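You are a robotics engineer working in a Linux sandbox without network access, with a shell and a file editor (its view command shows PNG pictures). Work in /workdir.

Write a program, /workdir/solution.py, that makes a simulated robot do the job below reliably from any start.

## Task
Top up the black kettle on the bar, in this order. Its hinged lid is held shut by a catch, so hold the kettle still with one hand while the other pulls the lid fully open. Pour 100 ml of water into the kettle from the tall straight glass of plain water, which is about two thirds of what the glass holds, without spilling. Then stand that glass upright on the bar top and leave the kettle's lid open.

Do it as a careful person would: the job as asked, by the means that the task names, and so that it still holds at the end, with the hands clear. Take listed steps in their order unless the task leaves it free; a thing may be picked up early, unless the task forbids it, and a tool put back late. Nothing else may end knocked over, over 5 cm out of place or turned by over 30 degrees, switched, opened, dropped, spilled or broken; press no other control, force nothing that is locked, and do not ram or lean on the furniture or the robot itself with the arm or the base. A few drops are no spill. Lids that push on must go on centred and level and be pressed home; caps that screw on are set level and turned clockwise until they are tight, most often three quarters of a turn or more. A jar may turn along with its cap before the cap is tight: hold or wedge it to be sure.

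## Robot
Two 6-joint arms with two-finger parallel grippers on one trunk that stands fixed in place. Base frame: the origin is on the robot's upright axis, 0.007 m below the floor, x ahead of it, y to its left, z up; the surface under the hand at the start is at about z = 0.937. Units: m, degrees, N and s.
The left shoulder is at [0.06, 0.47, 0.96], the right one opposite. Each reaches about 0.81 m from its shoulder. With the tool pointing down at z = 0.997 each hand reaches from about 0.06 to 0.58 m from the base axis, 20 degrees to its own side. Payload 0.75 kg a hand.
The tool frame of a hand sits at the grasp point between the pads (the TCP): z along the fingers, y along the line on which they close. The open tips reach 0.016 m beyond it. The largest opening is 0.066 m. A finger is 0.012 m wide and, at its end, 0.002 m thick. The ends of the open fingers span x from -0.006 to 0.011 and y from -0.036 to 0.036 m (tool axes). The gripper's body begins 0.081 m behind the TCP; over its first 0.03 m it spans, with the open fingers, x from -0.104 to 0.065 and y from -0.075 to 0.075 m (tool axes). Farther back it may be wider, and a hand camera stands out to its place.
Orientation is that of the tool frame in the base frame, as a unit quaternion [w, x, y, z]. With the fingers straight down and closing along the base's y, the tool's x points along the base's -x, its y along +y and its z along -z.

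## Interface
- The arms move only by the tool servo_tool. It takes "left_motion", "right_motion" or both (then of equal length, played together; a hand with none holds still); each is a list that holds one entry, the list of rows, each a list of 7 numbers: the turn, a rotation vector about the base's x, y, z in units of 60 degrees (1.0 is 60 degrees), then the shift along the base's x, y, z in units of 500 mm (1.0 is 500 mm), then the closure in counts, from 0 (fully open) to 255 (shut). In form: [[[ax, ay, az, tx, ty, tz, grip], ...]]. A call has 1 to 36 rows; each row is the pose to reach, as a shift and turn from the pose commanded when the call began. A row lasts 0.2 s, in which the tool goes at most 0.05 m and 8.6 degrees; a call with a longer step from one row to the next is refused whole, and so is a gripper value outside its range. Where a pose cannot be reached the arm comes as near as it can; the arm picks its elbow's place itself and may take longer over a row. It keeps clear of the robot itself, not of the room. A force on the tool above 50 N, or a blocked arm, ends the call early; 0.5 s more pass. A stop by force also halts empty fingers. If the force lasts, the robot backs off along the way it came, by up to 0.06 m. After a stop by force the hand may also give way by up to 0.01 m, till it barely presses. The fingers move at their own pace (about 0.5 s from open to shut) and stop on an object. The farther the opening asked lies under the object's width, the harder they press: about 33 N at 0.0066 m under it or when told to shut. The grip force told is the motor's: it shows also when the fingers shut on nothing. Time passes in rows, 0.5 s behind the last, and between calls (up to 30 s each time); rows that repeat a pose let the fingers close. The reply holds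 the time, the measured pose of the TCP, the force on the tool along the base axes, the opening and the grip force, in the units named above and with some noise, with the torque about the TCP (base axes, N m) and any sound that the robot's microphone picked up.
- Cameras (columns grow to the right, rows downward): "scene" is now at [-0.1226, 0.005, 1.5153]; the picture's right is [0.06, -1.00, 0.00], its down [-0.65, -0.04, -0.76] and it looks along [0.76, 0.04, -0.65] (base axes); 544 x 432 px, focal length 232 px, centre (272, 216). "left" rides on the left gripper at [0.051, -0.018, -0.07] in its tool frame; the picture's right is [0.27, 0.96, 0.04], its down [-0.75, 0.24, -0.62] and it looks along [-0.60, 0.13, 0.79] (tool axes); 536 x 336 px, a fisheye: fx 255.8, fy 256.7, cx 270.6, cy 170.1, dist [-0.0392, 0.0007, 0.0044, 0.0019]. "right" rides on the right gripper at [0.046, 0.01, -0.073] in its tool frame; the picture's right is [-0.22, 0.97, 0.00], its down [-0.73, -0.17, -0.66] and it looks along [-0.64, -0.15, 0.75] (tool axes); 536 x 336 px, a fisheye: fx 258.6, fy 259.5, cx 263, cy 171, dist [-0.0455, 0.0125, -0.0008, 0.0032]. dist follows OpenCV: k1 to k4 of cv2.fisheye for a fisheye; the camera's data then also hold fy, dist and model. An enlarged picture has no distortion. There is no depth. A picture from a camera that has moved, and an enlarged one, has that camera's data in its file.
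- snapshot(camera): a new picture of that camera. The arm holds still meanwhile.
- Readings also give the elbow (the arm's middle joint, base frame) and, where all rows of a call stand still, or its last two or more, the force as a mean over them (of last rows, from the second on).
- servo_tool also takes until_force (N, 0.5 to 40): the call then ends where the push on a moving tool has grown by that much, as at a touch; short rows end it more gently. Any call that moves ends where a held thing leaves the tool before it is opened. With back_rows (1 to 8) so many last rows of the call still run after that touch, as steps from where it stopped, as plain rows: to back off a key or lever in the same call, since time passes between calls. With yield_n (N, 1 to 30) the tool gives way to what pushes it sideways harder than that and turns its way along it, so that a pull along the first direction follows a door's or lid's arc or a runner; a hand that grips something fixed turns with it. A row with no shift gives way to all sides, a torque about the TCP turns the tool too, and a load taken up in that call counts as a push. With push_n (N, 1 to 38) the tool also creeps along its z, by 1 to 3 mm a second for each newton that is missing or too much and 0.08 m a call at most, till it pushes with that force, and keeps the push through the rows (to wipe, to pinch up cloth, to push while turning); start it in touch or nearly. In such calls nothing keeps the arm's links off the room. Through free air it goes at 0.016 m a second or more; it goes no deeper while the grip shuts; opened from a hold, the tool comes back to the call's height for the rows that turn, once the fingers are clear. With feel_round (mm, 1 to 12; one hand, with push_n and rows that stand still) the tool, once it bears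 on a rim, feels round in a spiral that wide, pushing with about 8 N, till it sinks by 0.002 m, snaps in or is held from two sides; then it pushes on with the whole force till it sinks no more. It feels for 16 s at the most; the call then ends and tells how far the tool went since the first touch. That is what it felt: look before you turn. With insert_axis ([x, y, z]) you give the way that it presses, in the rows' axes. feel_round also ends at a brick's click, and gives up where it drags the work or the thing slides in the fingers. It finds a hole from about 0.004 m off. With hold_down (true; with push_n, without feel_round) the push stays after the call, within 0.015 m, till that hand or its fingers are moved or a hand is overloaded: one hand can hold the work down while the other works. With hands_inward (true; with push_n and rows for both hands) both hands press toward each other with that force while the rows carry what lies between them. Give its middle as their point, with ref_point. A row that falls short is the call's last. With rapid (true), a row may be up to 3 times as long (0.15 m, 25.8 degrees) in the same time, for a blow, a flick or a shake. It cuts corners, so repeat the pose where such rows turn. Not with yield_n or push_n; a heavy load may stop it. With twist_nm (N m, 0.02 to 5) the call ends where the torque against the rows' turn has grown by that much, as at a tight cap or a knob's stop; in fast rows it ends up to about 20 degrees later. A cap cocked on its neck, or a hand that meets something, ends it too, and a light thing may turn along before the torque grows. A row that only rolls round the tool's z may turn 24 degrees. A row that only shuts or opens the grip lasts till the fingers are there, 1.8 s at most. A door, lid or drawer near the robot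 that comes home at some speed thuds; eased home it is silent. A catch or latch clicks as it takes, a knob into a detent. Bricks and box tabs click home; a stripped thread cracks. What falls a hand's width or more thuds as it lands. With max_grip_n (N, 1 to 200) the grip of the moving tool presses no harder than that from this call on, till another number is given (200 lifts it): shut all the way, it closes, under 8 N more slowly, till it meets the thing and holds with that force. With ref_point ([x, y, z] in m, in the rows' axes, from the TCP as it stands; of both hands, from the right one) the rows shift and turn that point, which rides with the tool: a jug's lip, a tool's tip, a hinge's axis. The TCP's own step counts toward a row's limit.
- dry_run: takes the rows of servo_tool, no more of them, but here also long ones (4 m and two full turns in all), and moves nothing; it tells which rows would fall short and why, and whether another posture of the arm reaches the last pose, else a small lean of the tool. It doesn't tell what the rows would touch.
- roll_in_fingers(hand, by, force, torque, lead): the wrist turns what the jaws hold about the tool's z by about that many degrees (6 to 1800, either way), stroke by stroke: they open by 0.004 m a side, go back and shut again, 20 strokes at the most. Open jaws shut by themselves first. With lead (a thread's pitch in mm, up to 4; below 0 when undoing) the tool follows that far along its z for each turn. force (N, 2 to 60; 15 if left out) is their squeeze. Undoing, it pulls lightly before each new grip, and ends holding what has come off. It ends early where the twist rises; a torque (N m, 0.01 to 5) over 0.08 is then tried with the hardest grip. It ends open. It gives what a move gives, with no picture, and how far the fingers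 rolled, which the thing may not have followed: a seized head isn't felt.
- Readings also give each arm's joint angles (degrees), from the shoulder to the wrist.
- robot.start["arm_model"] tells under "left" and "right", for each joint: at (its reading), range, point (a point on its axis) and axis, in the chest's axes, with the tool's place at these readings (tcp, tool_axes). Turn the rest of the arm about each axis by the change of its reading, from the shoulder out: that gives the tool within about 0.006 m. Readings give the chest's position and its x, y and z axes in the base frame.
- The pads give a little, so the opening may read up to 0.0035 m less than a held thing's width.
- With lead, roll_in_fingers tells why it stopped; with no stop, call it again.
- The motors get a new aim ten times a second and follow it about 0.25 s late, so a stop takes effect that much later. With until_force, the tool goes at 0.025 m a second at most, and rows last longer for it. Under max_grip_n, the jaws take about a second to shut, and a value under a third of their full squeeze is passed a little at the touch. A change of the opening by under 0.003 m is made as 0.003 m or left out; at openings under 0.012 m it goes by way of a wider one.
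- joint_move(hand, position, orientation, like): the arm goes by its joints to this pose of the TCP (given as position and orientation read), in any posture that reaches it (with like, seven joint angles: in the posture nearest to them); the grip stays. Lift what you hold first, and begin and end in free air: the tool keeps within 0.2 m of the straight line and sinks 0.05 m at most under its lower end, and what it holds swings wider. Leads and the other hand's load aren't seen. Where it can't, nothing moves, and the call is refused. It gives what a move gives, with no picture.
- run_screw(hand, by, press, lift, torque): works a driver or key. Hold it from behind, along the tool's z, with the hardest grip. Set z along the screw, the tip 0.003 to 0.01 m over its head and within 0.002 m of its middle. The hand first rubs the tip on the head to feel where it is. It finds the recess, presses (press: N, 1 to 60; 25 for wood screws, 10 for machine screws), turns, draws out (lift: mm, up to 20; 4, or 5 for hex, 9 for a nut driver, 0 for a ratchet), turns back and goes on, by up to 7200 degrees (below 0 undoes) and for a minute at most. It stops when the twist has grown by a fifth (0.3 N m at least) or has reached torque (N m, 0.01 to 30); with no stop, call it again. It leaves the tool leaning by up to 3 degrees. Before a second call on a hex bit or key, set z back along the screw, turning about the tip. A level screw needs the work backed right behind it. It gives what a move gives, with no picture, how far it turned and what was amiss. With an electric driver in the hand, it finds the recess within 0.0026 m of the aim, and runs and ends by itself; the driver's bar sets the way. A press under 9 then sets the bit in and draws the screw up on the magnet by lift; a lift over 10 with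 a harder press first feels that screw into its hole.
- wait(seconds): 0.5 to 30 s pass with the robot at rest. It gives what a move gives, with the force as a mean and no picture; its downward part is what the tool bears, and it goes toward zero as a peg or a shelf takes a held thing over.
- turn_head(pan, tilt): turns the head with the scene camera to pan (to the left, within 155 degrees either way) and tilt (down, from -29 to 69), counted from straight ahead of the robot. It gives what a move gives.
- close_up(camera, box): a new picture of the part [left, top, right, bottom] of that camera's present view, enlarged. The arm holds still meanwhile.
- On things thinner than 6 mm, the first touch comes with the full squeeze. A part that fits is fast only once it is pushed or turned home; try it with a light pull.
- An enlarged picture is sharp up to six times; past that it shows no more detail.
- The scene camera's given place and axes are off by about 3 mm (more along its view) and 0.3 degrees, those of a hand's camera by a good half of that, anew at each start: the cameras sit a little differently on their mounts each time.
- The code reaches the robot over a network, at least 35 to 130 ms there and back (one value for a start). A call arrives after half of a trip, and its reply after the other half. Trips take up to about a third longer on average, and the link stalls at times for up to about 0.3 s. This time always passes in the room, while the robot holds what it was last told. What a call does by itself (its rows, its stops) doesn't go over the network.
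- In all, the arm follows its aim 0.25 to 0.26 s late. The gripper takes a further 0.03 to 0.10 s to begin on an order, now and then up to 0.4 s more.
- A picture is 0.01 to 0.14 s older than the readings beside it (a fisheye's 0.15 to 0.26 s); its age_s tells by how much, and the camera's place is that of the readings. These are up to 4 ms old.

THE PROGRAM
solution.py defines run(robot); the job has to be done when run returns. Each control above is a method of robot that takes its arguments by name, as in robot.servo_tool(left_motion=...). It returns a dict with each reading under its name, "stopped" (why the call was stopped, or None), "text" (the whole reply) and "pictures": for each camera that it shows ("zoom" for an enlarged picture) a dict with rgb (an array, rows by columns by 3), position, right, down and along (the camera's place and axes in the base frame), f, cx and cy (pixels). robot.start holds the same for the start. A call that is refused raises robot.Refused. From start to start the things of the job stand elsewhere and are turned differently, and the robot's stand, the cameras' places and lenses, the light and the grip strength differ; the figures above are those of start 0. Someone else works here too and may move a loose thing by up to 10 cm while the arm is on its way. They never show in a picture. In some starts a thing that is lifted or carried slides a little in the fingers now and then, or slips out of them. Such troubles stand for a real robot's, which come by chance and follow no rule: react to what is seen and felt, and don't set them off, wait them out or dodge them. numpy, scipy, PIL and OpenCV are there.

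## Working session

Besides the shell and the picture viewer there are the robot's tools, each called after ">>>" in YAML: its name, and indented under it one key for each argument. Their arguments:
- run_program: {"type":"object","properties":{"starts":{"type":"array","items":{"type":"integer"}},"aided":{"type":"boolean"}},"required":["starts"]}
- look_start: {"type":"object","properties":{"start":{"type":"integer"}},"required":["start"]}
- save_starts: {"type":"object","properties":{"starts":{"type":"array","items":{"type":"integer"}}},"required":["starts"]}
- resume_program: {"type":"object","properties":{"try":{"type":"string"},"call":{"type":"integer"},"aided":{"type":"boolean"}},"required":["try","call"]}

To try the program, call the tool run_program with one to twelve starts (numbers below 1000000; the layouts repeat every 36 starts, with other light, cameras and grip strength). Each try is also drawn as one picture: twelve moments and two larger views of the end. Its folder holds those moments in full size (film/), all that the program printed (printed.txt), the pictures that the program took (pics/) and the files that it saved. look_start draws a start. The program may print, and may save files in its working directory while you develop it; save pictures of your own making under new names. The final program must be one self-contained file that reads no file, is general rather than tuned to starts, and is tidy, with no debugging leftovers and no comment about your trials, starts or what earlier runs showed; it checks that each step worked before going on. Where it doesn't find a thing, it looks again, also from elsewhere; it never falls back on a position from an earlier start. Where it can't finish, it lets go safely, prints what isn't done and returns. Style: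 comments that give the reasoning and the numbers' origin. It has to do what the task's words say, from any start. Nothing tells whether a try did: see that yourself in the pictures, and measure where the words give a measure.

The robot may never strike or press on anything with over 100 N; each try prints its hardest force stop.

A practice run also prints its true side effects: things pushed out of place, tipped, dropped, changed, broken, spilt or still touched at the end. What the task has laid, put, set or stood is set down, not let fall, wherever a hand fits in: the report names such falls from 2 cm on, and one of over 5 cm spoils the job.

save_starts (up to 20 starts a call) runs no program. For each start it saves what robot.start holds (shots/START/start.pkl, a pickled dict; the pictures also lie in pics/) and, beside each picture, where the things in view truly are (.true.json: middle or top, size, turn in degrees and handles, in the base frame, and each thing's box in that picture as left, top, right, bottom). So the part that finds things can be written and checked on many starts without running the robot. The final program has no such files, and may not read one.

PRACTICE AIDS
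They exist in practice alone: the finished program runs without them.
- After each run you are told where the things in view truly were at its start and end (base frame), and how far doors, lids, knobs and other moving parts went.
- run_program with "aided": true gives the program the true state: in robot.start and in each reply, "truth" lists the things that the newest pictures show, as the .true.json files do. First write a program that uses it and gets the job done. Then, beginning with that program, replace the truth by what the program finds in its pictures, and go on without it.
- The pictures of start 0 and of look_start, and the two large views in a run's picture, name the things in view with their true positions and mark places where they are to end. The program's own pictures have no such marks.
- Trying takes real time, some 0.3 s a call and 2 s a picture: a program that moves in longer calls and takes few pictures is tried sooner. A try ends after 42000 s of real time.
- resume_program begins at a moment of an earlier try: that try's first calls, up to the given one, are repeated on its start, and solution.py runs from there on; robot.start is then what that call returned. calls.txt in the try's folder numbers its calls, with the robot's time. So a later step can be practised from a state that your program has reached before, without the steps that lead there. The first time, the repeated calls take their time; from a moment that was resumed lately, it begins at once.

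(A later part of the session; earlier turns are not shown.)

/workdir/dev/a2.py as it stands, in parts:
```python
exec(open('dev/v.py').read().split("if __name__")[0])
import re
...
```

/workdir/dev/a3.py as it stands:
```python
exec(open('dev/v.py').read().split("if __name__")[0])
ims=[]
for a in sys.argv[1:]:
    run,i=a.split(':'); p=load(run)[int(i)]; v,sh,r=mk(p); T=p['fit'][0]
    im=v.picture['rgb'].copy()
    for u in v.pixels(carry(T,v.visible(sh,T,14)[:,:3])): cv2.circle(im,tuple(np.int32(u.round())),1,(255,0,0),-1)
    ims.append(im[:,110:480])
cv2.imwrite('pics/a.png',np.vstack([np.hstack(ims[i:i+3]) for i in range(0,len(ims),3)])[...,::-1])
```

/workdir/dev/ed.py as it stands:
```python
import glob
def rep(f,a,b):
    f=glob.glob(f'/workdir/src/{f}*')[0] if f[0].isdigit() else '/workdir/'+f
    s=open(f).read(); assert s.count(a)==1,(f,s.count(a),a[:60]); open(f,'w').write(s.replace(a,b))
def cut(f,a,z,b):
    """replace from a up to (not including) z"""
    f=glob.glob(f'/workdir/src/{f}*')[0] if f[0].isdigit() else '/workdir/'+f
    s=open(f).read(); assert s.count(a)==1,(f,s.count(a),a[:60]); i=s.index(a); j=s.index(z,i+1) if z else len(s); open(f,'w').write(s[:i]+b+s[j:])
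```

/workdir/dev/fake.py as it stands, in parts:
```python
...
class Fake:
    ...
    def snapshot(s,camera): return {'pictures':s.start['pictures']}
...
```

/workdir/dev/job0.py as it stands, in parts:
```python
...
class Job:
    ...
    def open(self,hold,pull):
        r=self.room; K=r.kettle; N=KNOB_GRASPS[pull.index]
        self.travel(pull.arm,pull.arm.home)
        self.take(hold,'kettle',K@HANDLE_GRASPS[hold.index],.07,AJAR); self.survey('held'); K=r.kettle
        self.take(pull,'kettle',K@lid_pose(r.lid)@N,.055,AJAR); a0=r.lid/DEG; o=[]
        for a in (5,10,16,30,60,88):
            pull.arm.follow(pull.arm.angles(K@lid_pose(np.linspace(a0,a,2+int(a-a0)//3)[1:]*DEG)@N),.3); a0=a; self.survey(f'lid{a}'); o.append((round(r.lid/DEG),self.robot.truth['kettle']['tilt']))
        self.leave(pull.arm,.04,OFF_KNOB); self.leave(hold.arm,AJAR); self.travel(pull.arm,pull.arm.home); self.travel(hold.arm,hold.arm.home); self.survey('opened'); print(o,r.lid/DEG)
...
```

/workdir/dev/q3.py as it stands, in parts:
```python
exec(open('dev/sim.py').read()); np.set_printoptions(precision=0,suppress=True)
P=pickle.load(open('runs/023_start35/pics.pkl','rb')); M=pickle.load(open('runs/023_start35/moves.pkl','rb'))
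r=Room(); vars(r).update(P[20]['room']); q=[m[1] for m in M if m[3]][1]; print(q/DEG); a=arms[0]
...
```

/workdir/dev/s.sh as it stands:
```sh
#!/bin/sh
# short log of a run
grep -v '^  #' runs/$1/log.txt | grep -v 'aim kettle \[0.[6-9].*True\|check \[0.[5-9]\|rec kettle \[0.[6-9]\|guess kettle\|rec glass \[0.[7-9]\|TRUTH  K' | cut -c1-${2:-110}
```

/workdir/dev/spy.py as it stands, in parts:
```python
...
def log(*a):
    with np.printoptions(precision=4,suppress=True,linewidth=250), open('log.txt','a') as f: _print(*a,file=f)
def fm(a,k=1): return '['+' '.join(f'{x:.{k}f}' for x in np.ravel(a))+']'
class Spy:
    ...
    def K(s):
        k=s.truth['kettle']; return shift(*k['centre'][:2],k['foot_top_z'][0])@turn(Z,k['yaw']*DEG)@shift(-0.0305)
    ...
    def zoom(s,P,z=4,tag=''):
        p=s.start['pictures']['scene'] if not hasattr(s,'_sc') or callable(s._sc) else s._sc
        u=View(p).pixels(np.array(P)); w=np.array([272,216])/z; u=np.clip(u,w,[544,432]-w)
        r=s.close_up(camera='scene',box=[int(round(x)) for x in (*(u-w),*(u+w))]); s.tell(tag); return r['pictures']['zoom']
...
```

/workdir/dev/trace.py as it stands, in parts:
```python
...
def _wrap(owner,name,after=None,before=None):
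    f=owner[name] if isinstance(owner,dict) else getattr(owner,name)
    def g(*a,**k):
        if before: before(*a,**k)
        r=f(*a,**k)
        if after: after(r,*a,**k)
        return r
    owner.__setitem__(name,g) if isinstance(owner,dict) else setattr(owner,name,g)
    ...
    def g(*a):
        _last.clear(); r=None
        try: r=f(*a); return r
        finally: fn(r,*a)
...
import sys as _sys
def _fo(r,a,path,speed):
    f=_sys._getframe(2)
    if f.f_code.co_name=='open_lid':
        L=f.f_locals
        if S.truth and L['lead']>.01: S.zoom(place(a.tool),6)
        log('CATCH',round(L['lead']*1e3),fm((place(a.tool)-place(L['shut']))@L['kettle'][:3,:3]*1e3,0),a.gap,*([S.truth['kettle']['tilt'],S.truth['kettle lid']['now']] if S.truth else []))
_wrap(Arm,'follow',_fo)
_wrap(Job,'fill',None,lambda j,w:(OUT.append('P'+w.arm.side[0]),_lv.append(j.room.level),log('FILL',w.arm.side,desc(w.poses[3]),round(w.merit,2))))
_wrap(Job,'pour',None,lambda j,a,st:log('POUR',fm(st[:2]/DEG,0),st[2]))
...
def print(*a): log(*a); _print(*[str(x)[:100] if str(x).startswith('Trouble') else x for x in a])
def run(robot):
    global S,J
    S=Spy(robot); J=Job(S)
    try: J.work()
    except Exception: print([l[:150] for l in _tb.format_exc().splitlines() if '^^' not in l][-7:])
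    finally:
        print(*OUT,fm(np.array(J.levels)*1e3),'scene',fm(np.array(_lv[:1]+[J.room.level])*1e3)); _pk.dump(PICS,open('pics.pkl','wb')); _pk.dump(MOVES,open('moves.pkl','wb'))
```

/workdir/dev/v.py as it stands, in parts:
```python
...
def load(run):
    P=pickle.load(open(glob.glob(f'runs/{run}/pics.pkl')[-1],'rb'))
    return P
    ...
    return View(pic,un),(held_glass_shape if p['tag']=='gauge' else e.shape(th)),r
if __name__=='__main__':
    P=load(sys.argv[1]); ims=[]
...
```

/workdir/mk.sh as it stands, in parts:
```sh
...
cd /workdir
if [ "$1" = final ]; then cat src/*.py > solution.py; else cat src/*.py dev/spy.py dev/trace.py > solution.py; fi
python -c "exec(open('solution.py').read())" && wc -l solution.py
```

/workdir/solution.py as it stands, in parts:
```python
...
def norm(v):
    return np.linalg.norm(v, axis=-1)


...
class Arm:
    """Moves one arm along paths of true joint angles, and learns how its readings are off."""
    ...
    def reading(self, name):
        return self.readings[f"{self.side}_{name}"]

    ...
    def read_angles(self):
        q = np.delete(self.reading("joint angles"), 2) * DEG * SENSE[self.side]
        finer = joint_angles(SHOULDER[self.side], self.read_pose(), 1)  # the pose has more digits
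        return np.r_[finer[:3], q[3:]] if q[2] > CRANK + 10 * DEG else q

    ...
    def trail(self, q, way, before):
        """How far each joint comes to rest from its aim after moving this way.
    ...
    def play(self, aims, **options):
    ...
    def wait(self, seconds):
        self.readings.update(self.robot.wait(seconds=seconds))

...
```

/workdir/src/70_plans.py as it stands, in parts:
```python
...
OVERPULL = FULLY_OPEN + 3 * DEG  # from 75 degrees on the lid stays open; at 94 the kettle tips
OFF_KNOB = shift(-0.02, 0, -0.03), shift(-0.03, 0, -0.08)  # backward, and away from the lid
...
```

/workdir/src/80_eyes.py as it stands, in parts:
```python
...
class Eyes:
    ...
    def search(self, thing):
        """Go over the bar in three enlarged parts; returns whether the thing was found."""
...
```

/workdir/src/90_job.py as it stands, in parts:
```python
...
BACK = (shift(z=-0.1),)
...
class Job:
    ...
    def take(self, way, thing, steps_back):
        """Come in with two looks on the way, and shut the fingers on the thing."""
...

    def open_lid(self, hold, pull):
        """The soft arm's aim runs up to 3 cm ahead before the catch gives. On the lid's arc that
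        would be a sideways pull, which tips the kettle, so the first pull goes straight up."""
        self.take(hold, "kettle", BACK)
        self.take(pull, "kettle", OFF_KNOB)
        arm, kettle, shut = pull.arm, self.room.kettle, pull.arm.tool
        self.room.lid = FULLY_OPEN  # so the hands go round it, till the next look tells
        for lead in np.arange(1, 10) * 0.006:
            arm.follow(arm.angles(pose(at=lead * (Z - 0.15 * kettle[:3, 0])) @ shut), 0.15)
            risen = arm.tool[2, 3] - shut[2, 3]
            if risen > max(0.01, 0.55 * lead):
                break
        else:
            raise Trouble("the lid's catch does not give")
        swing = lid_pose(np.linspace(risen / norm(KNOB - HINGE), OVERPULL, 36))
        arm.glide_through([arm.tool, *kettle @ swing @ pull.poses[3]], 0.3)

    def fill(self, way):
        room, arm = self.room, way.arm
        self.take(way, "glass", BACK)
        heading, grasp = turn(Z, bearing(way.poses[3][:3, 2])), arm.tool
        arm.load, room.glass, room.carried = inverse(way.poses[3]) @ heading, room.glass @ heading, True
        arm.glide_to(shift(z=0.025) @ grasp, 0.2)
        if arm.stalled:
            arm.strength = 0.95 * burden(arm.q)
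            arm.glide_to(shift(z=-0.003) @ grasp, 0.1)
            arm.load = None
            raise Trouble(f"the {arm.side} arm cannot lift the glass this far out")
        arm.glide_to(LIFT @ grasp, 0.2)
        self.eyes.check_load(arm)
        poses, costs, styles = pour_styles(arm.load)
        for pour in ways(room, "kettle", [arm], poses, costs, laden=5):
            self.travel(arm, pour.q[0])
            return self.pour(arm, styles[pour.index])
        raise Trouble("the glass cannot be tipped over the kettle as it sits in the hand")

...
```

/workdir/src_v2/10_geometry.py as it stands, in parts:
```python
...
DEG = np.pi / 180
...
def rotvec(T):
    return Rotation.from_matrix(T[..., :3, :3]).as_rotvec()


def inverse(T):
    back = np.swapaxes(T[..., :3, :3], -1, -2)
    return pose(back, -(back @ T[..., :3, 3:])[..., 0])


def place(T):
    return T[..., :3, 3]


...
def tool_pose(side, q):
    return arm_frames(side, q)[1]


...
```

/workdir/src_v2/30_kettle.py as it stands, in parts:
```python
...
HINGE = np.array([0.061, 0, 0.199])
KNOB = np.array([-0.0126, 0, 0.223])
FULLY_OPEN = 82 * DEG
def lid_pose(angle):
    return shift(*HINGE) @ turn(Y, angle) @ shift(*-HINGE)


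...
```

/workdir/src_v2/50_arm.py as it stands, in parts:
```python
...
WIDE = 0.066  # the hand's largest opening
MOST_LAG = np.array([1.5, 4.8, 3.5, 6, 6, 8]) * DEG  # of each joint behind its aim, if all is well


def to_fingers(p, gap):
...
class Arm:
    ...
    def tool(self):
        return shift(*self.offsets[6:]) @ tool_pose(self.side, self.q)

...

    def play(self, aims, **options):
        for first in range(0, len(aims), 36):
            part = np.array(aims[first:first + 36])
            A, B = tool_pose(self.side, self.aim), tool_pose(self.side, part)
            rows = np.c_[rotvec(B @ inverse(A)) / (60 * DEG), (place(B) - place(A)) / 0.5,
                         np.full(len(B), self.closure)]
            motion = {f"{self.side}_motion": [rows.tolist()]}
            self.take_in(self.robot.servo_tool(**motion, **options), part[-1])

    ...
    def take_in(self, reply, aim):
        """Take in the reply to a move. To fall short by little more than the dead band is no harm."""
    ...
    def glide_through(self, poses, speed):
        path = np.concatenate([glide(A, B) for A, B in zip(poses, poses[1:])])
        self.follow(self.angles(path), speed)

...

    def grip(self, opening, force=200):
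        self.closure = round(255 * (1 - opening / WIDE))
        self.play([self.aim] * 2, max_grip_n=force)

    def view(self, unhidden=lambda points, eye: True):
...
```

```bash
cd /workdir && grep -A44 -m1 '^OPEN' runs/029_start30/log.txt | grep -v 'TRUTH\|^P' | tail -16 | cut -c1-100; echo; ./dev/s.sh 029_start30 | grep -v CATCH | tail -42 | head -34
```

```text
  #79 r t172.0 [0.459 -0.007 1.160] F [-8 -13 -17] gap 0.0223 25.4  
CATCH 12 [1 2 0] 0.0223 0 0.1
  #81 r t173.1 [0.458 -0.007 1.162] F [-12 -19 -26] gap 0.0223 25.4  
CATCH 18 [1 2 2] 0.0223 1 0.1
  #83 r t174.1 [0.458 -0.006 1.165] F [-13 -20 -28] gap 0.0223 25.1  
CATCH 24 [2 2 6] 0.0223 1 0.1
  #85 r t175.2 [0.457 -0.005 1.169] F [-14 -22 -30] gap 0.022 25.0  
CATCH 30 [2 2 9] 0.022 2 0.1
  #87 r t176.3 [0.459 -0.007 1.179] F [-10 -15 -23] gap 0.022 25.2  
CATCH 36 [-1 1 19] 0.022 3 0.2
  #89 r t177.4 [0.458 -0.007 1.181] F [-15 -23 -32] gap 0.022 25.5  
CATCH 42 [1 2 21] 0.022 4 0.2
  #91 r t178.9 [0.457 -0.007 1.181] F [0 -2 -2] gap 0.022 24.7 stopped in row 2 (right hand): the fo
Trouble: stopped in row 2 (right hand): the force on the tool passed its limit at 50 N (the readings
  #92 r t180.7 [0.458 -0.007 1.180] F [-1 -1 0] gap 0.0458 0.0  
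  #93 r t182.7 [0.435 -0.018 1.229] F [-0 -2 -9] gap 0.0458 0.1  

P97 aim glass [0.72, 0.73] 110 True left [0.0 0.1 -0.3 0.4 1.6 -3.1] [1.5 6.2 0.3] [1 1 -1] level 72.8
P98 aim glass [0.74, 0.75] 132 True left [0.0 0.1 -0.2 0.4 1.6 -2.9] [1.6 6.1 1.6] [1 2 -1] level 72.8
P99 gauge [0.57, 0.55, 0.53] 1 slip [-8.6 -0.7 -0.0] [-0.1 0.9 -0.0] tilt 1.2/1 [1 4 38] burden 0.84
POUR [330 80] 0.042
P100 gauge [0.55, 0.62, 0.65] 1 slip [-1.8 -0.3 9.2] [0.2 1.5 0.0] tilt 20.5/21 [-11 -9 44] burden 0.92
LEVEL 72.5 expected 72.8
P102 gauge [0.71, 0.7, 0.73] 1 slip [1.2 -0.4 -0.0] [-0.1 -0.2 -0.0] tilt 53.9/54 [-22 -27 28] burden 0.91
TIPPED 74.7 lip [-21 15 280]
P103 gauge [0.53, 0.58, 0.55] 1 slip [-0.1 0.5 -3.7] [-0.2 0.8 -0.0] tilt 20.1/20 [-8 -11 41] burden 0.91
LEVEL 79.4 expected 52.1
P105 gauge [0.71, 0.71, 0.71] 1 slip [1.5 0.9 -0.0] [-0.1 1.3 0.0] tilt 54.3/54 [-21 -25 27] burden 0.92
TIPPED 86.4 lip [-11 -1 278]
P106 gauge [0.57, 0.54, 0.61] 1 slip [-2.6 -0.2 -0.0] [-0.1 0.4 -0.0] tilt 20.0/20 [-10 -9 43] burden 0.91
LEVEL 44.0 expected 35.5
P108 gauge [0.65, 0.66, 0.65] 1 slip [1.6 -1.5 -0.0] [-0.2 0.7 0.0] tilt 54.5/54 [-24 -24 25] burden 0.92
TIPPED 85.1 lip [-7 6 278]
P109 gauge [0.55, 0.53, 0.57] 1 slip [-3.0 0.6 -0.0] [0.0 1.4 0.0] tilt 20.4/21 [-12 -10 42] burden 0.92
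LEVEL 41.6 expected 35.5
P111 gauge [0.6, 0.66, 0.66] 1 slip [2.3 -0.5 -4.6] [-0.2 0.9 0.0] tilt 54.5/55 [-22 -23 23] burden 0.91
TIPPED 85.6 lip [-10 5 276]
P112 gauge [0.47, 0.47, 0.49] 0 slip [-0.0 0.0 0.0] [0.0 -0.0 0.0] tilt 20.1/21 [-8 -13 40] burden 0.92
Trouble: the glass does not sit in the hand as it should
P113 gauge [0.58, 0.59, 0.6] 1 slip [-3.9 -0.1 -0.1] [-0.0 -2.7 -0.0] tilt 2.7/3 [3 2 44] burden 0.84
P114 gauge [0.57, 0.58, 0.52] 1 slip [-4.4 0.3 -0.0] [-0.1 -1.3 -0.0] tilt 2.1/9 [4 2 43] burden 0.84
Trouble: the glass does not come to stand
P115 gauge [0.6, 0.58, 0.41] 1 slip [-1.3 0.2 -0.0] [0.0 -2.2 -0.0] tilt 2.5/10 [2 3 42] burden 0.84
P116 gauge [0.49, 0.5, 0.43] 1 slip [2.1 -0.6 -0.0] [-0.1 -0.3 -0.0] tilt 1.9/10 [5 2 42] burden 0.88
Trouble: the glass does not come to stand
P117 gauge [0.43, 0.41, 0.42] 0 slip [0.0 -0.0 -0.0] [-0.0 0.0 -0.0] tilt 1.0/10 [5 3 43] burden 0.85
P118 gauge [0.46, 0.48, 0.46] 0 slip [-0.0 -0.0 0.0] [0.0 -0.0 0.0] tilt 0.5/11 [4 3 42] burden 0.88
Trouble: the glass does not come to stand
P119 gauge [0.48, 0.5, 0.44] 1 slip [-0.1 0.3 -0.0] [-0.0 0.9 0.0] tilt 1.0/11 [4 3 43] burden 0.88
P120 gauge [0.51, 0.53, 0.43] 1 slip [0.1 0.1 -0.0] [-0.0 0.0 -0.0] tilt 0.6/10 [5 3 43] burden 0.91
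Trouble: the glass does not come to stand
```

```bash
cd /workdir && grep -B9 '^P99' runs/029_start30/log.txt | cut -c1-100; grep -A12 '^P114' runs/029_start30/log.txt | cut -c1-80;  python dev/a3.py 029_start30:99 029_start30:103 029_start30:106
```

```text
P98 aim glass [0.74, 0.75] 132 True left [0.0 0.1 -0.2 0.4 1.6 -2.9] [1.6 6.1 1.6] [1 2 -1] level 72
  #596 l t1135.0 [0.494 0.246 1.026] F [-10 7 1] gap 0.0658 0.0  
  #597 l t1135.9 [0.503 0.245 1.024] F [-10 7 0] gap 0.0658 0.0  
  #598 l t1136.7 [0.504 0.245 1.022] F [2 -2 5] gap 0.0658 0.1  
  #599 l t1137.5 [0.505 0.246 1.022] F [1 -3 6] gap 0.0658 0.0  
  #600 l t1139.8 [0.569 0.247 1.001] F [-11 6 1] gap 0.0658 0.1  
  #601 l t1141.0 [0.570 0.246 1.001] F [-9 3 3] gap 0.0536 25.2  
  #602 l t1144.2 [0.570 0.247 1.038] F [0 -1 -10] gap 0.0534 25.3  
  #603 l t1145.8 [0.569 0.245 1.052] F [1 -1 -13] gap 0.0534 25.0  
P99 gauge [0.57, 0.55, 0.53] 1 slip [-8.6 -0.7 -0.0] [-0.1 0.9 -0.0] tilt 1.2/1 [1 4 38] burden 0.84
P114 gauge [0.57, 0.58, 0.52] 1 slip [-4.4 0.3 -0.0] [-0.1 -1.3 -0.0] tilt 2.1/9
  #677 l t1300.0 [0.603 0.244 1.049] F [-2 1 21] gap 0.0516 21.1  
  #678 l t1301.8 [0.604 0.243 1.050] F [-2 -1 29] gap 0.0516 21.1  
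  #679 l t1303.1 [0.605 0.244 1.050] F [0 -1 32] gap 0.0516 20.6  
  #680 l t1304.3 [0.604 0.243 1.051] F [-0 2 35] gap 0.0516 20.2  
  #681 l t1305.7 [0.604 0.243 1.051] F [-4 3 38] gap 0.0516 20.4  
  #682 l t1307.0 [0.606 0.242 1.051] F [-4 1 42] gap 0.0516 20.0  
  #683 l t1308.4 [0.606 0.242 1.051] F [-4 3 46] gap 0.0516 21.2  
  #684 l t1309.6 [0.606 0.241 1.051] F [-8 4 49] gap 0.0516 20.8  
Trouble: the glass does not come to stand
  #685 l t1312.5 [0.603 0.245 1.056] F [1 -2 -12] gap 0.0516 21.1  
P115 gauge [0.6, 0.58, 0.41] 1 slip [-1.3 0.2 -0.0] [0.0 -2.2 -0.0] tilt 2.5/10 
  #688 l t1317.1 [0.605 0.244 1.048] F [-0 1 20] gap 0.0516 20.7  
```

View /workdir/pics/a.png

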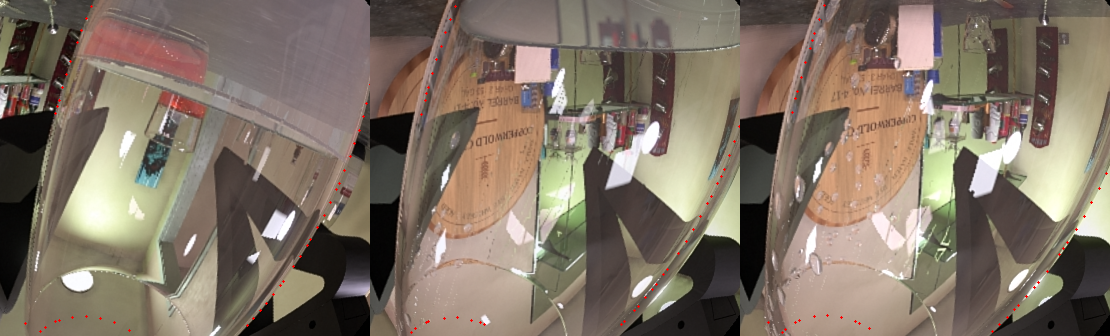

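```bash
cd /workdir && cat > dev/a5.py <<'E'
exec(open('dev/v.py').read().split("if __name__")[0])
import re
for run in sorted(glob.glob(sys.argv[1]+'/moves.pkl')):
    M=pickle.load(open(run,'rb')); t=open(run.replace('moves.pkl','log.txt')).read()
    d=[(tool_pose(m[0],m[1])[2,3]-tool_pose(m[0],m[2][-1])[2,3])*1e3 for m in M if m[3]]
    if len(d)>8:
        t=t[t.rindex('FILL'):]; t=t.split('rec kettle')[0]; g=[float(x)*1e3 for x,f in re.findall(r'gap (\S+) (\S+)',t) if float(f)>5]
        print(run[5:16],np.round(d[-5:]).astype(int),'max before',round(max(d[:-5])),'gap',g[0],round(g[2],1),round(g[-1],1),re.findall(r'slip (\[[^]]*\])',t)[0])
E
python dev/a5.py 'runs/02[3-9]*'; grep -n 'slid\|slip' runs/029_start30/calls.txt | head -3; sed -n '603,606p' runs/029_start30/calls.txt | cut -c1-200
```

```text
023_start23 [-12 -12 -12  -6   1] max before -15 gap 55.300000000000004 55.4 55.3 [0.3 -0.7 0.7]
023_start35 [-14 -11 -11   3  10] max before 5 gap 54.5 54.5 50.7 [-0.6 0.1 0.9]
026_start1/ [-20 -17 -11  -5   1] max before -18 gap 55.199999999999996 55.2 54.9 [0.7 1.3 2.1]
026_start24 [-9 -7 -9 -5  2] max before -8 gap 54.6 54.6 54.6 [1.0 -0.1 1.0]
026_start5/ [-33  -8  -8   1   8] max before -9 gap 54.800000000000004 54.8 54.8 [0.7 -1.0 3.2]
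026_start9/ [-10 -10 -10  -5   2] max before -12 gap 54.300000000000004 54.3 52.4 [-0.2 -0.2 3.9]
028_start1/ [-34 -18  -9  -4   3] max before -9 gap 54.6 54.6 54.6 [-1.8 1.1 0.7]
028_start15 [-5 -8 -8  0  6] max before -7 gap 55.800000000000004 55.8 55.8 [0.8 0.3 1.6]
028_start20 [-11  -9 -10  -4   3] max before -11 gap 55.0 55.0 54.2 [-1.4 1.7 1.8]
028_start30 [-11  -9  -9  -1   6] max before -11 gap 53.900000000000006 53.9 52.5 [0.2 -0.5 0.9]
029_start18 [-10 -10 -10  -6   1] max before -10 gap 54.699999999999996 54.7 54.7 [-0.2 0.0 -0.0]
029_start30 [59 65 73 80 87] max before 88 gap 53.6 53.4 51.3 [-8.6 -0.7 -0.0]
603 1145.8 s servo_tool
604 1146.9 s wait
605 1147.1 s snapshot
606 1154.0 s servo_tool
```

```bash
cd /workdir && cat > dev/a6.py <<'E'
import re,sys
for run in sys.argv[1:]:
    t=open(f'runs/{run}/log.txt').read(); t=t[t.rindex('FILL'):].split('rec kettle')[0]; o=[]
    for l in t.splitlines():
        m=re.search(r'gap (\S+) (\S+)',l)
        if m and float(m[2])>5: o.append(f'{float(m[1])*1e3-50:.1f}')
        m=re.search(r'slip \[(\S+) \S+ (\S+)\] \[\S+ (\S+).*tilt (\d+)\S* (\[.*\])',l)
        if m: o.append(f'<x{m[1]} z{m[2]} t{m[4]} {m[5]}>')
    print(run,*o[:44])
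E
python dev/a6.py 026_start9 028_start20 028_start30 029_start18
```

```text
026_start9 4.3 4.3 4.3 <x-0.2 z3.9 t0 [-0 5 9]> 4.3 3.6 2.8 <x-7.2 z-7.1 t19 [0 6 9]> 2.8 <x-0.1 z-0.7 t55 [0 5 10]> 2.8 2.8 <x-0.1 z-0.2 t20 [-0 5 9]> 2.4 <x-2.7 z-5.1 t54 [1 8 8]> 2.4 2.4 <x-0.0 z1.6 t20 [0 6 8]> 2.4 2.4 2.4 <x-0.1 z1.8 t0 [-2 5 5]> 2.4 2.4 2.4
028_start20 5.0 5.0 5.0 <x-1.4 z1.8 t1 [-3 -1 2]> 4.2 4.2 <x-2.5 z0.6 t21 [-5 6 3]> 4.2 <x0.1 z0.8 t54 [-6 5 2]> 4.2 4.2 <x0.0 z-0.0 t19 [-5 6 2]> 4.2 <x1.8 z1.8 t55 [-3 5 1]> 4.2 4.2 <x-1.9 z-1.5 t19 [-2 6 3]> 4.2 4.2 <x-1.8 z-0.7 t1 [-4 -2 4]> 4.2 4.2 4.2
028_start30 3.9 3.9 3.9 <x0.2 z0.9 t1 [3 1 -1]> 3.4 3.4 <x-1.4 z0.1 t19 [2 -0 1]> 3.4 <x0.5 z0.3 t54 [1 -1 0]> 3.4 3.4 <x1.1 z-6.3 t22 [2 -2 -5]> 3.4 <x-0.7 z5.8 t53 [1 -2 -0]> 3.4 3.1 <x-1.0 z-7.2 t21 [1 -1 -6]> 2.2 2.2 <x-3.6 z3.9 t1 [3 4 0]> 2.2 2.2 2.5
029_start18 4.7 4.7 4.7 <x-0.2 z-0.0 t1 [3 3 1]> 4.7 4.7 4.7 <x-0.1 z-0.0 t20 [7 4 2]> 4.7 <x0.0 z-0.0 t54 [8 4 5]> 4.7 4.7 <x-0.1 z-0.0 t20 [8 3 2]> 4.7 <x0.0 z-0.0 t55 [6 3 4]> 4.7 4.7 <x0.0 z-0.0 t20 [8 3 3]> 4.7 4.7 4.7 <x0.1 z-0.0 t0 [3 3 -0]> 4.7 4.7 4.7
```

```bash
cd /workdir && cat > dev/a7.py <<'E'
exec(open('dev/v.py').read().split("if __name__")[0])
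np.set_printoptions(precision=2)
for run in ('029_start30','029_start12','028_start15','028_start1'):
  for side in ('left','right'):
    M=[m for m in pickle.load(open(f'runs/{run}/moves.pkl','rb')) if m[0]==side]; A=[];b=[]
    for s,q,aims,ld,cl,F in M:
        T=tool_pose(s,q); U=tool_pose(s,q+1e-5*np.eye(6)); J=np.c_[place(U)-place(T),rotvec(U@inverse(T))].T/1e-5
        lag=(q-aims[-1])/DEG
        if np.abs(lag).max()<9 and abs(q[4])>.4: G=np.linalg.inv(J.T)[:3]; A.append(G*lag); b.append(F)
    A=np.array(A).reshape(-1,6); b=np.ravel(b); w=np.ones(len(b))
    for _ in range(6): k=np.linalg.lstsq(A*w[:,None],b*w,rcond=None)[0]; r=A@k-b; w=1/np.sqrt(1+r*r)
    print(run,side,'Nm/deg',k,'res',np.median(np.abs(r)).round(1))
M=pickle.load(open(f'runs/029_start30/moves.pkl','rb'))
for m in [m for m in M if m[0]=='right' and m[4]==255][:8]: print((m[1]-m[2][-1])/DEG,m[5])
E
python dev/a7.py;  ./dev/s.sh 029_start12 | head -32 | cut -c1-90 | paste -sd'|' | sed 's/|CATCH/|/g'
```

```text
029_start30 left Nm/deg [ 0.11  2.22  2.22 -1.44 -0.47  1.45] res 3.6
029_start30 right Nm/deg [ 0.83  1.08  2.66  0.59 -0.69 -1.08] res 3.4
029_start12 left Nm/deg [-0.23  0.95  0.56 -0.36  0.12  0.16] res 4.4
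029_start12 right Nm/deg [ 0.43  0.6   1.92  0.21 -0.98 -0.3 ] res 4.4
028_start15 left Nm/deg [ 0.69  1.56  2.63  0.6   0.57 -0.46] res 2.6
028_start15 right Nm/deg [ 2.06  1.86  2.72 -0.51  0.9  -1.75] res 1.7
028_start1 left Nm/deg [ 0.58  1.9   2.92  0.63  1.29 -0.55] res 3.2
028_start1 right Nm/deg [ 2.25  1.18  1.98 -1.25  0.43 -2.11] res 2.9
[ 0.04  0.27  0.86 -0.22  0.21  0.42] [-8.3, -16.3, -0.4]
[ 0.28  3.    1.21  0.83  0.12 -0.46] [-5.1, -10.1, -11.8]
[0.45 3.13 1.8  0.57 0.26 0.18] [-8.0, -13.2, -16.9]
[ 0.52  3.24  2.09  0.92  0.57 -0.2 ] [-12.5, -19.3, -25.8]
[ 0.58  3.24  2.45  0.88 -0.05 -0.48] [-12.8, -19.7, -28.0]
[ 0.69  3.3   2.59  1.16 -0.1  -0.77] [-14.4, -21.9, -29.9]
[ 0.51  3.2   2.3   1.45  0.03 -0.78] [-9.9, -15.1, -23.4]
[ 0.73  3.24  2.71  1.36  0.03 -0.39] [-15.3, -22.7, -32.4]
P2 guess glass [0.71, 0.29, 0.34, 0.35, 0.45, 0.31, 0.35, 0.45] 70 |P3 rec glass [0.69] 134 True [1 0 -4] level 72.5|LEAD kettle right (160,-0,z0.13) 0.91 [-20 -35 0 -60]|P8 rec glass [0.69] 132 True [0 0 -4] level 72.5|SLID err [-3 10 0 -3]|OPEN left (120,-0,z0.10) 0.8 (230,22,z0.23) 0.79| 6 [0 -1 -0] 0.021 0 -0.0| 12 [-1 -1 0] 0.021 0 0.0| 18 [-3 -1 0] 0.021 0 0.0| 24 [-2 -0 6] 0.021 2 0.1|Trouble: stopped in row 3 (right hand): the force on the tool passed its limit at 50 N (th|OPEN left (120,-0,z0.10) 0.8 (230,22,z0.23) 0.83| 6 [0 -0 -0] 0.0206 0 -0.0| 12 [-3 -1 -0] 0.0206 0 0.0| 18 [-0 0 4] 0.0203 2 0.1|Trouble: stopped in row 4 (right hand): the force on the tool passed its limit at 50 N (th|P24 rec glass [0.69] 134 True [-1 0 -3] level 72.5|OPEN left (130,12,z0.09) 0.91 (230,22,z0.23) 0.93|Trouble: the left fingers shut to 0 mm at the kettle|LEAD kettle right (180,12,z0.09) 1.0 [28 -18 0 -12]|SLID err [2 7 -0 -1]|OPEN left (120,-0,z0.10) 0.76 (220,30,z0.23) 0.79|Trouble: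 row 1 steps farther than a row can; nothing moved|LEAD kettle right (210,12,z0.12) 0.97 [-2 -20 0 -18]|SLID err [2 6 -0 -3]|OPEN left (120,12,z0.09) 0.83 (230,22,z0.23) 0.84|Trouble: row 1 steps farther than a row can; nothing moved|OPEN left (110,-0,z0.10) 0.76 (230,22,z0.23) 0.7|Trouble: row 1 steps farther than a row can; nothing moved|P53 rec kettle [0.59] 206 True [1 1 -4 2] lid 0/-0.0 tilt 0|LEAD kettle right (210,12,z0.12) 0.97 [4 -21 0 -20]|SLID err [13 1 -0 3]
```

```bash
cd /workdir && cat > dev/a7.py <<'E'
exec(open('dev/v.py').read().split("if __name__")[0])
np.set_printoptions(precision=1)
for run,n in (('029_start30',8),('029_start12',6),('028_start20',4)):
  M=pickle.load(open(f'runs/{run}/moves.pkl','rb'))
  M=[m for m in M if m[0]=='right' and m[4]==255 and tool_pose(m[0],m[1])[2,3]>1.13][:n]; print(M[0][1]/DEG)
  for s,q,aims,ld,cl,F in M:
    T=tool_pose(s,q); U=tool_pose(s,q+1e-5*np.eye(6)); J=(place(U)-place(T))/1e-5
    print((q-aims[-1])/DEG,(q-M[0][1])[:3]/DEG,J@F,np.round(F))
E
python dev/a7.py
```

```text
[ 59.9  17.6  74.8 -66.6  38.5  73.7]
[ 0.   0.3  0.9 -0.2  0.2  0.4] [0. 0. 0.] [-2.7 -3.4  1.4  0.1  2.5  0. ] [ -8. -16.  -0.]
[ 0.3  3.   1.2  0.8  0.1 -0.5] [ 0.   0.  -0.7] [-1.7  4.8  6.1  1.3  2.3  0. ] [ -5. -10. -12.]
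[0.4 3.1 1.8 0.6 0.3 0.2] [ 0.1  0.1 -1.1] [-1.6  7.1  8.7  2.   3.1  0. ] [ -8. -13. -17.]
[ 0.5  3.2  2.1  0.9  0.6 -0.2] [ 0.1  0.1 -1.8] [-1.9 10.9 13.2  3.   4.6  0. ] [-12. -19. -26.]
[ 0.6  3.2  2.5  0.9 -0.1 -0.5] [ 0.   0.  -2.5] [-1.9 12.  14.2  3.2  5.   0. ] [-13. -20. -28.]
[ 0.7  3.3  2.6  1.2 -0.1 -0.8] [ 0.   0.1 -3.5] [-2.  12.5 15.1  3.4  5.6  0. ] [-14. -22. -30.]
[ 0.5  3.2  2.3  1.5  0.  -0.8] [-0.3 -0.  -4.9] [-1.4 10.1 11.5  2.6  4.2  0. ] [-10. -15. -23.]
[ 0.7  3.2  2.7  1.4  0.  -0.4] [-0.1  0.  -5.7] [-1.9 13.4 16.   3.5  6.2  0. ] [-15. -23. -32.]
[  24.    29.1   56.  -122.5  -53.   109. ]
[-0.2  0.4  0.8 -0.2 -0.4 -0.1] [0. 0. 0.] [ 3.2 -3.4  2.7 -0.2 -4.5  0. ] [-26. -12.  -3.]
[-0.2  0.4  1.6  0.1 -0.2 -0.7] [-0.   0.5 -1.2] [ 3.6 -2.3  4.  -0.5 -5.3  0. ] [-29. -14.  -6.]
[-0.2  0.6  1.7 -0.6 -0.3 -0.5] [ 0.1  1.2 -3. ] [ 4.1  0.6  6.2 -1.  -6.2  0. ] [-31. -15. -11.]
[ 0.3  1.1  1.7 -0.8 -0.4 -0.9] [ 0.1  2.2 -5. ] [ 6.3  2.1  7.7 -1.1 -7.4  0. ] [-36. -14. -14.]
[ 0.4  3.5  2.  -2.2 -0.7 -0.8] [ 0.2  2.4 -6.9] [ 4.1 11.8 11.7 -2.7 -6.2  0. ] [-22.  -8. -26.]
[-0.1  0.5  0.4 -0.4 -0.4 -0.1] [ 0.2  2.9 -4.9] [ 2.  -3.5  0.3  0.3 -2.4  0. ] [-15.  -7.   1.]
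[ 63.8  12.3  83.9 -71.1  48.8  85.9]
[ 0.1 -0.1  1.   0.3  0.1  0.1] [0. 0. 0.] [-1.8 -2.9  1.8  0.4  2.5  0. ] [ -8. -15.  -0.]
[ 0.2  3.   1.1  0.7 -0.2 -0.2] [-0.1  0.  -0.7] [-0.8  5.3  4.4  1.4  0.7  0. ] [  0.  -2. -10.]
[ 0.6  3.3  1.   0.6 -0.1 -0. ] [ 0.2  0.1 -1.6] [0.8 8.  5.9 2.1 0.2 0. ] [ -1.   1. -14.]
[ 0.6  3.4  1.4 -0.2 -0.3  0.2] [ 0.2  0.1 -2.1] [ 0.8  8.4  5.5  1.9 -0.2  0. ] [  2.   4. -14.]
```

```bash
cd /workdir && grep -B3 -m1 'CATCH' runs/029_start30/log.txt | cut -c1-80;  grep -B3 -m1 'CATCH' runs/029_start12/log.txt | cut -c1-80; cat > dev/t13.py <<'E'
YIELD=np.array([.6,.2,.3,.6,.3,.6])*DEG
def strain(a,start,force,tq=np.zeros(3)):
    T=tool_pose(a.side,start); U=tool_pose(a.side,start+1e-4*np.eye(6))
    tau=(place(U)-place(T))@force/1e-4+rotvec(U@inverse(T))@tq/1e-4
    aim=start-a.trail(start,YIELD*tau,start-a.aim)+YIELD*tau
    aim[1]=max(aim[1],a.read_angles()[1]-SH*DEG)
    a.play(np.linspace(a.aim,aim,4)[1:])
def run(robot):
    S=Spy(robot); rd=dict(robot.start); rd.update(robot.wait(seconds=.5))
    robot.start['pictures']={c:robot.snapshot(camera=c)['pictures'][c] for c in('left','right','scene')}
    h=Arm(S,rd,'left'); a=Arm(S,rd,'right'); a.closure=h.closure=255
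    for x in (h,a): x.aim=min(AIMS,key=lambda m:norm(m-x.read_angles()))
    S.zoom(place(a.tool),5); K=S.K(); T0=a.tool; H0=h.tool; R=K[:3,:3]; qa,qh=a.read_angles(),h.read_angles()
    for F in np.arange(1,11)*4.:
        strain(h,qh,R@HOLD*F); strain(a,qa,R@PULL*F,R@Y*ROLL*min(F,20))
        S.zoom(place(a.tool),4); k=S.truth['kettle']
        print(int(F),'t',k['tilt'],'lid',S.truth['kettle lid']['now'],fm((place(a.tool)-place(T0))@R*1e3,0),fm(a.reading('contact_force')@R,0),fm((a.read_angles()-a.aim)/DEG),'h',fm((place(h.tool)-place(H0))@R*1e3,0),fm(h.reading('contact_force')@R,0))
        if S.truth['kettle lid']['now']>5: break
SH=4.6; HOLD=np.array([.4,0,-.3]); PULL=np.array([-.4,0,1]); ROLL=.15
E
python - <<'E'
exec(open('dev/v.py').read().split("if __name__")[0])
A=[]
for run in ('029_start30','029_start12','028_start15'):
    M=pickle.load(open(f'runs/{run}/moves.pkl','rb')); i=[k for k,m in enumerate(M) if m[0]=='right' and m[4]==255 and tool_pose(m[0],m[1])[2,3]>1.13][0]
    A+=[M[i][2][-1].tolist(),[m for m in M[:i] if m[0]=='left'][-1][2][-1].tolist()]
open('dev/aims.py','w').write(f'AIMS=np.array({A})\n')
E
cat src/*.py dev/spy.py dev/aims.py dev/t13.py > solution.py
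```

```text
  #76 r t168.0 [0.458 -0.005 1.159] F [-11 -18 -6] gap 0.0461 0.0  
  #77 r t169.2 [0.460 -0.006 1.159] F [-8 -16 -0] gap 0.0223 24.9  
  #78 r t171.0 [0.459 -0.006 1.160] F [-5 -10 -12] gap 0.0223 25.4  
CATCH 6 [1 1 0] 0.0223 0 0.1
  #57 r t119.6 [0.575 -0.094 1.143] F [-23 -11 -8] gap 0.0458 0.0  
  #58 r t120.8 [0.575 -0.093 1.144] F [-26 -12 -3] gap 0.021 33.3  
  #59 r t121.7 [0.576 -0.093 1.144] F [-29 -14 -6] gap 0.021 33.4  
CATCH 6 [0 -1 -0] 0.021 0 -0.0
```

>>> resume_program:
  try: "029_start12"
  call: 58
  aided: true

```text
start 12: the program ran to its end; ended at 130 s after 14 calls; force stops 0; side effects: kettle was pushed out of place; kettle lid is still touched; kettle is still touched; picture: runs/030_start12/film.png
truly, at the start (base frame, m): kettle middle [0.58, -0.147, 1.021], turned -96.0 degrees; kettle lid middle [0.584, -0.119, 1.122], turned to -0.0 degrees (shut 0.0, open 82.0); tall glass middle [0.572, 0.075, 0.998], turned -114.0 degrees; bar top top [0.74, 0.001, 0.923], turned -84.0 degrees; kettle switch middle [0.482, -0.16, 0.945], turned to -0.0 degrees (shut 0.0, open 14.0)
truly, at the end (base frame, m): kettle middle [0.531, -0.109, 1.021], turned -158.0 degrees; kettle lid middle [0.556, -0.099, 1.131], turned to 9.6 degrees (shut 0.0, open 82.0); tall glass middle [0.572, 0.075, 0.998], turned -114.0 degrees; bar top top [0.74, 0.001, 0.923], turned -84.0 degrees; kettle switch middle [0.472, -0.029, 0.945], turned to 0.0 degrees (shut 0.0, open 14.0); right bar cupboard drawer middle [0.644, -0.31, 0.77], slid to 0.0 (shut 0.0, open 0.455); mixing glass middle [0.894, 0.047, 0.998], turned -117.0 degrees
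truly, parts that move: kettle lid turns from 0 (shut) to 82 (open) degrees: -0 at the start, -0 to 9.6 on the way, 9.6 at the end; kettle switch turns from 0 (shut) to 14 (open) degrees: -0 at the start, -0 to -0 on the way, 0 at the end; right bar cupboard drawer slides from 0 (shut) to 455 (open) mm: 0 at the start, 0 to 0 on the way, 0 at the end; gift box lid turns from 0 (shut) to 170 (open) degrees: -0 at the start, -0 to -0 on the way, -0 at the end; top left bar cupboard drawer slides from 0 (shut) to 455 (open) mm: 0 at the start, 0 to 0 on the way, 0 at the end
4 t 0 lid 0.1 [0 0 -0] [10 -0 -11] [0.3 3.6 1.5 -0.9 -0.5 0.6] h [0 0 1] [-6 8 8]
8 t 0 lid 0.1 [1 -0 0] [12 1 -15] [0.5 4.1 2.0 -1.7 -1.1 0.9] h [0 -0 0] [-10 24 8]
12 t 0 lid 9.5 [2 -2 11] [24 -1 -27] [0.8 4.5 1.4 -2.1 -1.7 -1.3] h [-3 -2 0] [-11 -4 12]
```

>>> resume_program:
  try: "029_start30"
  call: 77
  aided: true

```text
start 30: the program ran to its end; ended at 179 s after 14 calls; force stops 0; side effects: kettle was pushed out of place; kettle lid is still touched; kettle is still touched; picture: runs/031_start30/film.png
truly, at the start (base frame, m): kettle middle [0.523, 0.033, 1.035], turned 33.0 degrees; kettle lid middle [0.499, 0.019, 1.135], turned to -0.0 degrees (shut 0.0, open 82.0); tall glass middle [0.549, 0.245, 1.012], turned 46.0 degrees; bar top top [0.686, 0.189, 0.937], turned -91.0 degrees; light switch rocker middle [0.533, -0.567, 1.3], turned to 7.0 degrees (shut -7.0, open 7.0); plug middle [0.466, -0.805, 0.933], turned -91.0 degrees
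truly, at the end (base frame, m): kettle middle [0.441, 0.032, 1.035], turned 123.0 degrees; kettle lid middle [0.455, 0.008, 1.142], turned to 6.5 degrees (shut 0.0, open 82.0); tall glass middle [0.549, 0.245, 1.012], turned 46.0 degrees; bar top top [0.686, 0.189, 0.937], turned -91.0 degrees; kettle switch middle [0.509, 0.104, 0.959], turned to 0.0 degrees (shut 0.0, open 14.0); right bar cupboard drawer middle [0.552, -0.107, 0.784], slid to 0.0 (shut 0.0, open 0.455); hip flask cap middle [0.8, -0.257, 1.029], turned -103.0 degrees
truly, parts that move: kettle lid turns from 0 (shut) to 82 (open) degrees: -0 at the start, -0 to 6.5 on the way, 6.5 at the end; light switch rocker turns from -7 (shut) to 7 (open) degrees: 7 at the start, 7 to 7 on the way, 7 at the end; right bar cupboard drawer slides from 0 (shut) to 455 (open) mm: 0 at the start, 0 to 0 on the way, 0 at the end; gift box lid turns from 0 (shut) to 170 (open) degrees: -0 at the start, -0 to -0 on the way, -0 at the end; top left bar cupboard drawer slides from 0 (shut) to 455 (open) mm: 0 at the start, 0 to 0 on the way, 0 at the end; second left bar cupboard drawer slides from 0 (shut) to 455 (open) mm: 0 at the start, 0 to 0 on the way, 0 at the end; kettle switch turns from 0 (shut) to 14 (open) degrees: 0 at the start, 0 to 0 on the way, 0 at the end
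4 t 0 lid 0.1 [1 0 0] [-1 5 -13] [0.8 3.3 1.3 0.9 -0.2 0.0] h [0 1 0] [-6 1 5]
8 t 0 lid 0.1 [1 -0 1] [-1 9 -17] [1.3 3.8 1.6 1.6 -0.3 0.2] h [0 1 0] [-12 1 11]
12 t 0 lid 6.4 [4 0 7] [12 -4 -16] [2.2 4.2 1.6 1.4 -0.3 -1.8] h [1 1 1] [-14 1 8]
```

```bash
cd /workdir && python - <<'E'
exec(open('dev/ed.py').read())
cut('90','    def open_lid(self, hold, pull):','    def fill(self, way):','''    def open_lid(self, hold, pull):
        """A stiff catch holds more than the kettle weighs, and a pull on the lid's arc would tip
        the kettle. So first the hands strain against each other, more and more till the knob
        comes up: the knob up, forward and over, the handle back and down."""
        self.take(hold, "kettle", BACK)
        self.take(pull, "kettle", OFF_KNOB)
        holder, opener, kettle = hold.arm, pull.arm, self.room.kettle
        easy, shut, starts = holder.aim, opener.tool, (holder.read_angles(), opener.read_angles())
        back, hinge = kettle[:3, 0], kettle[:3, 1]
        self.room.lid = FULLY_OPEN  # so the hands go round it, till the next look tells
        for force in range(6, 31, 3):
            holder.strain(starts[0], force * (0.4 * back - 0.3 * Z))
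            opener.strain(starts[1], force * (Z - 0.4 * back), 0.15 * force * hinge)
            risen = opener.tool[2, 3] - shut[2, 3]
            if risen > 0.0004 * force or norm(opener.reading("contact_force")) > 40:
                break
        holder.play([easy])
        swing = lid_pose(np.linspace(risen / norm(KNOB - HINGE), OVERPULL, 40))
        opener.glide_through([opener.tool, *kettle @ swing @ pull.poses[3]], 0.3)

''')
rep('50','''    def grip(self, opening, force=200):
        self.closure = round(255 * (1 - opening / WIDE))
        self.play([self.aim] * 2, max_grip_n=force)
''','''    def strain(self, start, force, torque=np.zeros(3)):
        """Aim such that the tool, if held at the read angles `start`, exerts about this much."""
        T, nudged = tool_pose(self.side, start), tool_pose(self.side, start + 1e-4 * np.eye(6))
        lead = GIVE * ((place(nudged) - place(T)) @ force + rotvec(nudged @ inverse(T)) @ torque) / 1e-4
        aim = start + lead - self.trail(start, lead, start - self.aim)
        aim[1] = max(aim[1], self.read_angles()[1] - MOST_LAG[1])  # the shoulder can lift no harder
        self.play(np.linspace(self.aim, aim, 5)[1:])

    def grip(self, opening):
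        self.closure = round(255 * (1 - opening / WIDE))
        self.play([self.aim] * 2)
''')
rep('50',"def play(self, aims, **options):","def play(self, aims):")
rep('50','''            motion = {f"{self.side}_motion": [rows.tolist()]}
            self.take_in(self.robot.servo_tool(**motion, **options), part[-1])''','''            self.take_in(self.robot.servo_tool(**{f"{self.side}_motion": [rows.tolist()]}), part[-1])''')
rep('50',"behind its aim, if all is well\n","behind its aim, if all is well\nGIVE = np.array([0.6, 0.2, 0.3, 0.6, 0.3, 0.6]) * DEG  # of each joint under 1 N m, roughly\n")
cut('dev/trace.py','def _fo(','_wrap(Job,\'fill\'','''def _fo(r,a,st,F,tq=None):
    if tq is not None:
        L=_sys._getframe(2).f_locals
        if S.truth and L['force']>8: S.zoom(place(a.tool),6)
        log('CATCH',L['force'],round((a.tool[2,3]-L['shut'][2,3])*1e3),round(norm(a.reading('contact_force'))),*([S.truth['kettle']['tilt'],S.truth['kettle lid']['now']] if S.truth else []))
_wrap(Arm,'strain',_fo)
''')
E
grep -B10 -m1 'fingers shut' runs/029_start12/log.txt | cut -c1-120; grep -B7 -m1 'steps farther' runs/029_start12/log.txt | cut -c1-120
```

```text
P27 aim kettle [0.76, 0.75] 143 True left [-0.0 -0.1 -0.0 -0.3 -0.6 -0.8] [1.4 2.9 0.7] 
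  #141 l t290.2 [0.424 -0.085 1.047] F [-9 19 -1] gap 0.0458 0.1  
  #142 l t290.9 [0.418 -0.101 1.025] F [-10 19 1] gap 0.0458 0.1  
  #143 l t291.7 [0.418 -0.103 1.026] F [-8 20 1] gap 0.0458 0.0  
  #144 l t294.1 [0.464 -0.133 1.036] F [-17 21 2] gap 0.0462 2.1  
  #145 l t295.0 [0.466 -0.134 1.028] F [-16 16 9] gap 0.0465 2.1  
  #146 l t295.7 [0.464 -0.131 1.000] F [-0 -8 9] gap 0.0462 2.0  
  #147 l t296.6 [0.464 -0.131 1.000] F [-15 22 5] gap 0.0462 0.9  
  #148 l t297.5 [0.467 -0.134 1.000] F [-11 14 2] gap 0.0458 1.2  
  #149 l t298.7 [0.476 -0.129 1.000] F [-6 12 1] gap 0.0 26.0  
Trouble: the left fingers shut to 0 mm at the kettle
  #191 l t394.1 [0.400 -0.125 1.017] F [-7 21 2] gap 0.0465 0.0  
  #192 l t394.9 [0.414 -0.113 1.003] F [3 -6 4] gap 0.0465 0.1  
  #193 l t395.6 [0.405 -0.123 1.012] F [-8 20 4] gap 0.0465 0.0  
  #194 l t398.5 [0.456 -0.156 1.032] F [-18 23 2] gap 0.0469 1.0  
  #195 l t399.3 [0.458 -0.158 1.032] F [-14 22 8] gap 0.0465 0.2  
  #196 l t400.1 [0.458 -0.160 1.009] F [-6 16 6] gap 0.0465 0.1  
  #197 l t400.8 [0.457 -0.163 1.009] F [-12 26 4] gap 0.0465 0.0  
Trouble: row 1 steps farther than a row can; nothing moved
```

```bash
cd /workdir && cat > dev/a8.py <<'E'
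exec(open('dev/v.py').read().split("if __name__")[0])
M=pickle.load(open(f'runs/029_start12/moves.pkl','rb'))
P=load('029_start12'); K=P[27]['room']['kettle']; print(P[27]['truth']['kettle']['centre'],P[27]['truth']['kettle']['yaw'],P[28]['truth']['kettle']['centre'],P[28]['truth']['kettle']['yaw'])
i=[k for k,m in enumerate(M) if m[0]=='left' and abs(m[5][0]+17)<.6 and abs(m[5][1]-21)<.6][0]
for s,q,aims,ld,cl,F in M[i-4:i+5]:
    print(q/DEG,(q-aims[-1])/DEG,place(inverse(K)@tool_pose(s,q))*1e3)
E
python dev/a8.py; python dev/v.py 029_start12 26 27
```

```text
[0.539, -0.096, 1.021] -163.0 [0.56, -0.109, 1.021] -143.0
[ -66.7   32.2   77.1   99.9   35.7 -108.7] [ 1.3 -1.7  1.4  0.6  0.6 -0.3] [139.1 -43.7 128.8]
[ -66.8   32.4   76.8   99.    35.6 -108.3] [ 1.3 -1.5  1.1 -0.3  0.5  0.1] [139.5 -43.  127.8]
[ -67.5   35.5   75.    99.8   34.9 -108.2] [ 1.5 -1.8  1.7  0.5  0.6 -0.8] [149.2 -30.2 105.9]
[ -67.6   35.8   74.3   98.9   34.5 -107.3] [ 1.7 -1.8  1.6  0.8  0.2 -0.8] [150.3 -27.7 106.8]
[-64.3  45.6  55.3  88.8  30.9 -94.5] [-0.2 -1.9  1.3  0.9  0.  -0.9] [114.9  14.3 117.3]
[-64.2  46.5  54.9  88.5  30.9 -94.3] [-0.1 -3.1  1.1  1.3  0.  -1.5] [112.8  15.5 109. ]
[-64.2  47.2  57.7  90.8  30.9 -96.8] [ 0.4 -2.7  1.1  1.8 -0.5 -2. ] [114.1  12.2  81.2]
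[-64.2  47.4  56.9  88.2  31.  -93.9] [ 0.5 -2.7  2.6  1.6 -0.4 -1.8] [113.8  12.5  81. ]
[-64.2  48.5  55.   87.3  31.3 -92.6] [ 0.6 -1.8  2.2  0.7 -0.1 -0.5] [112.2  16.   81.1]
```

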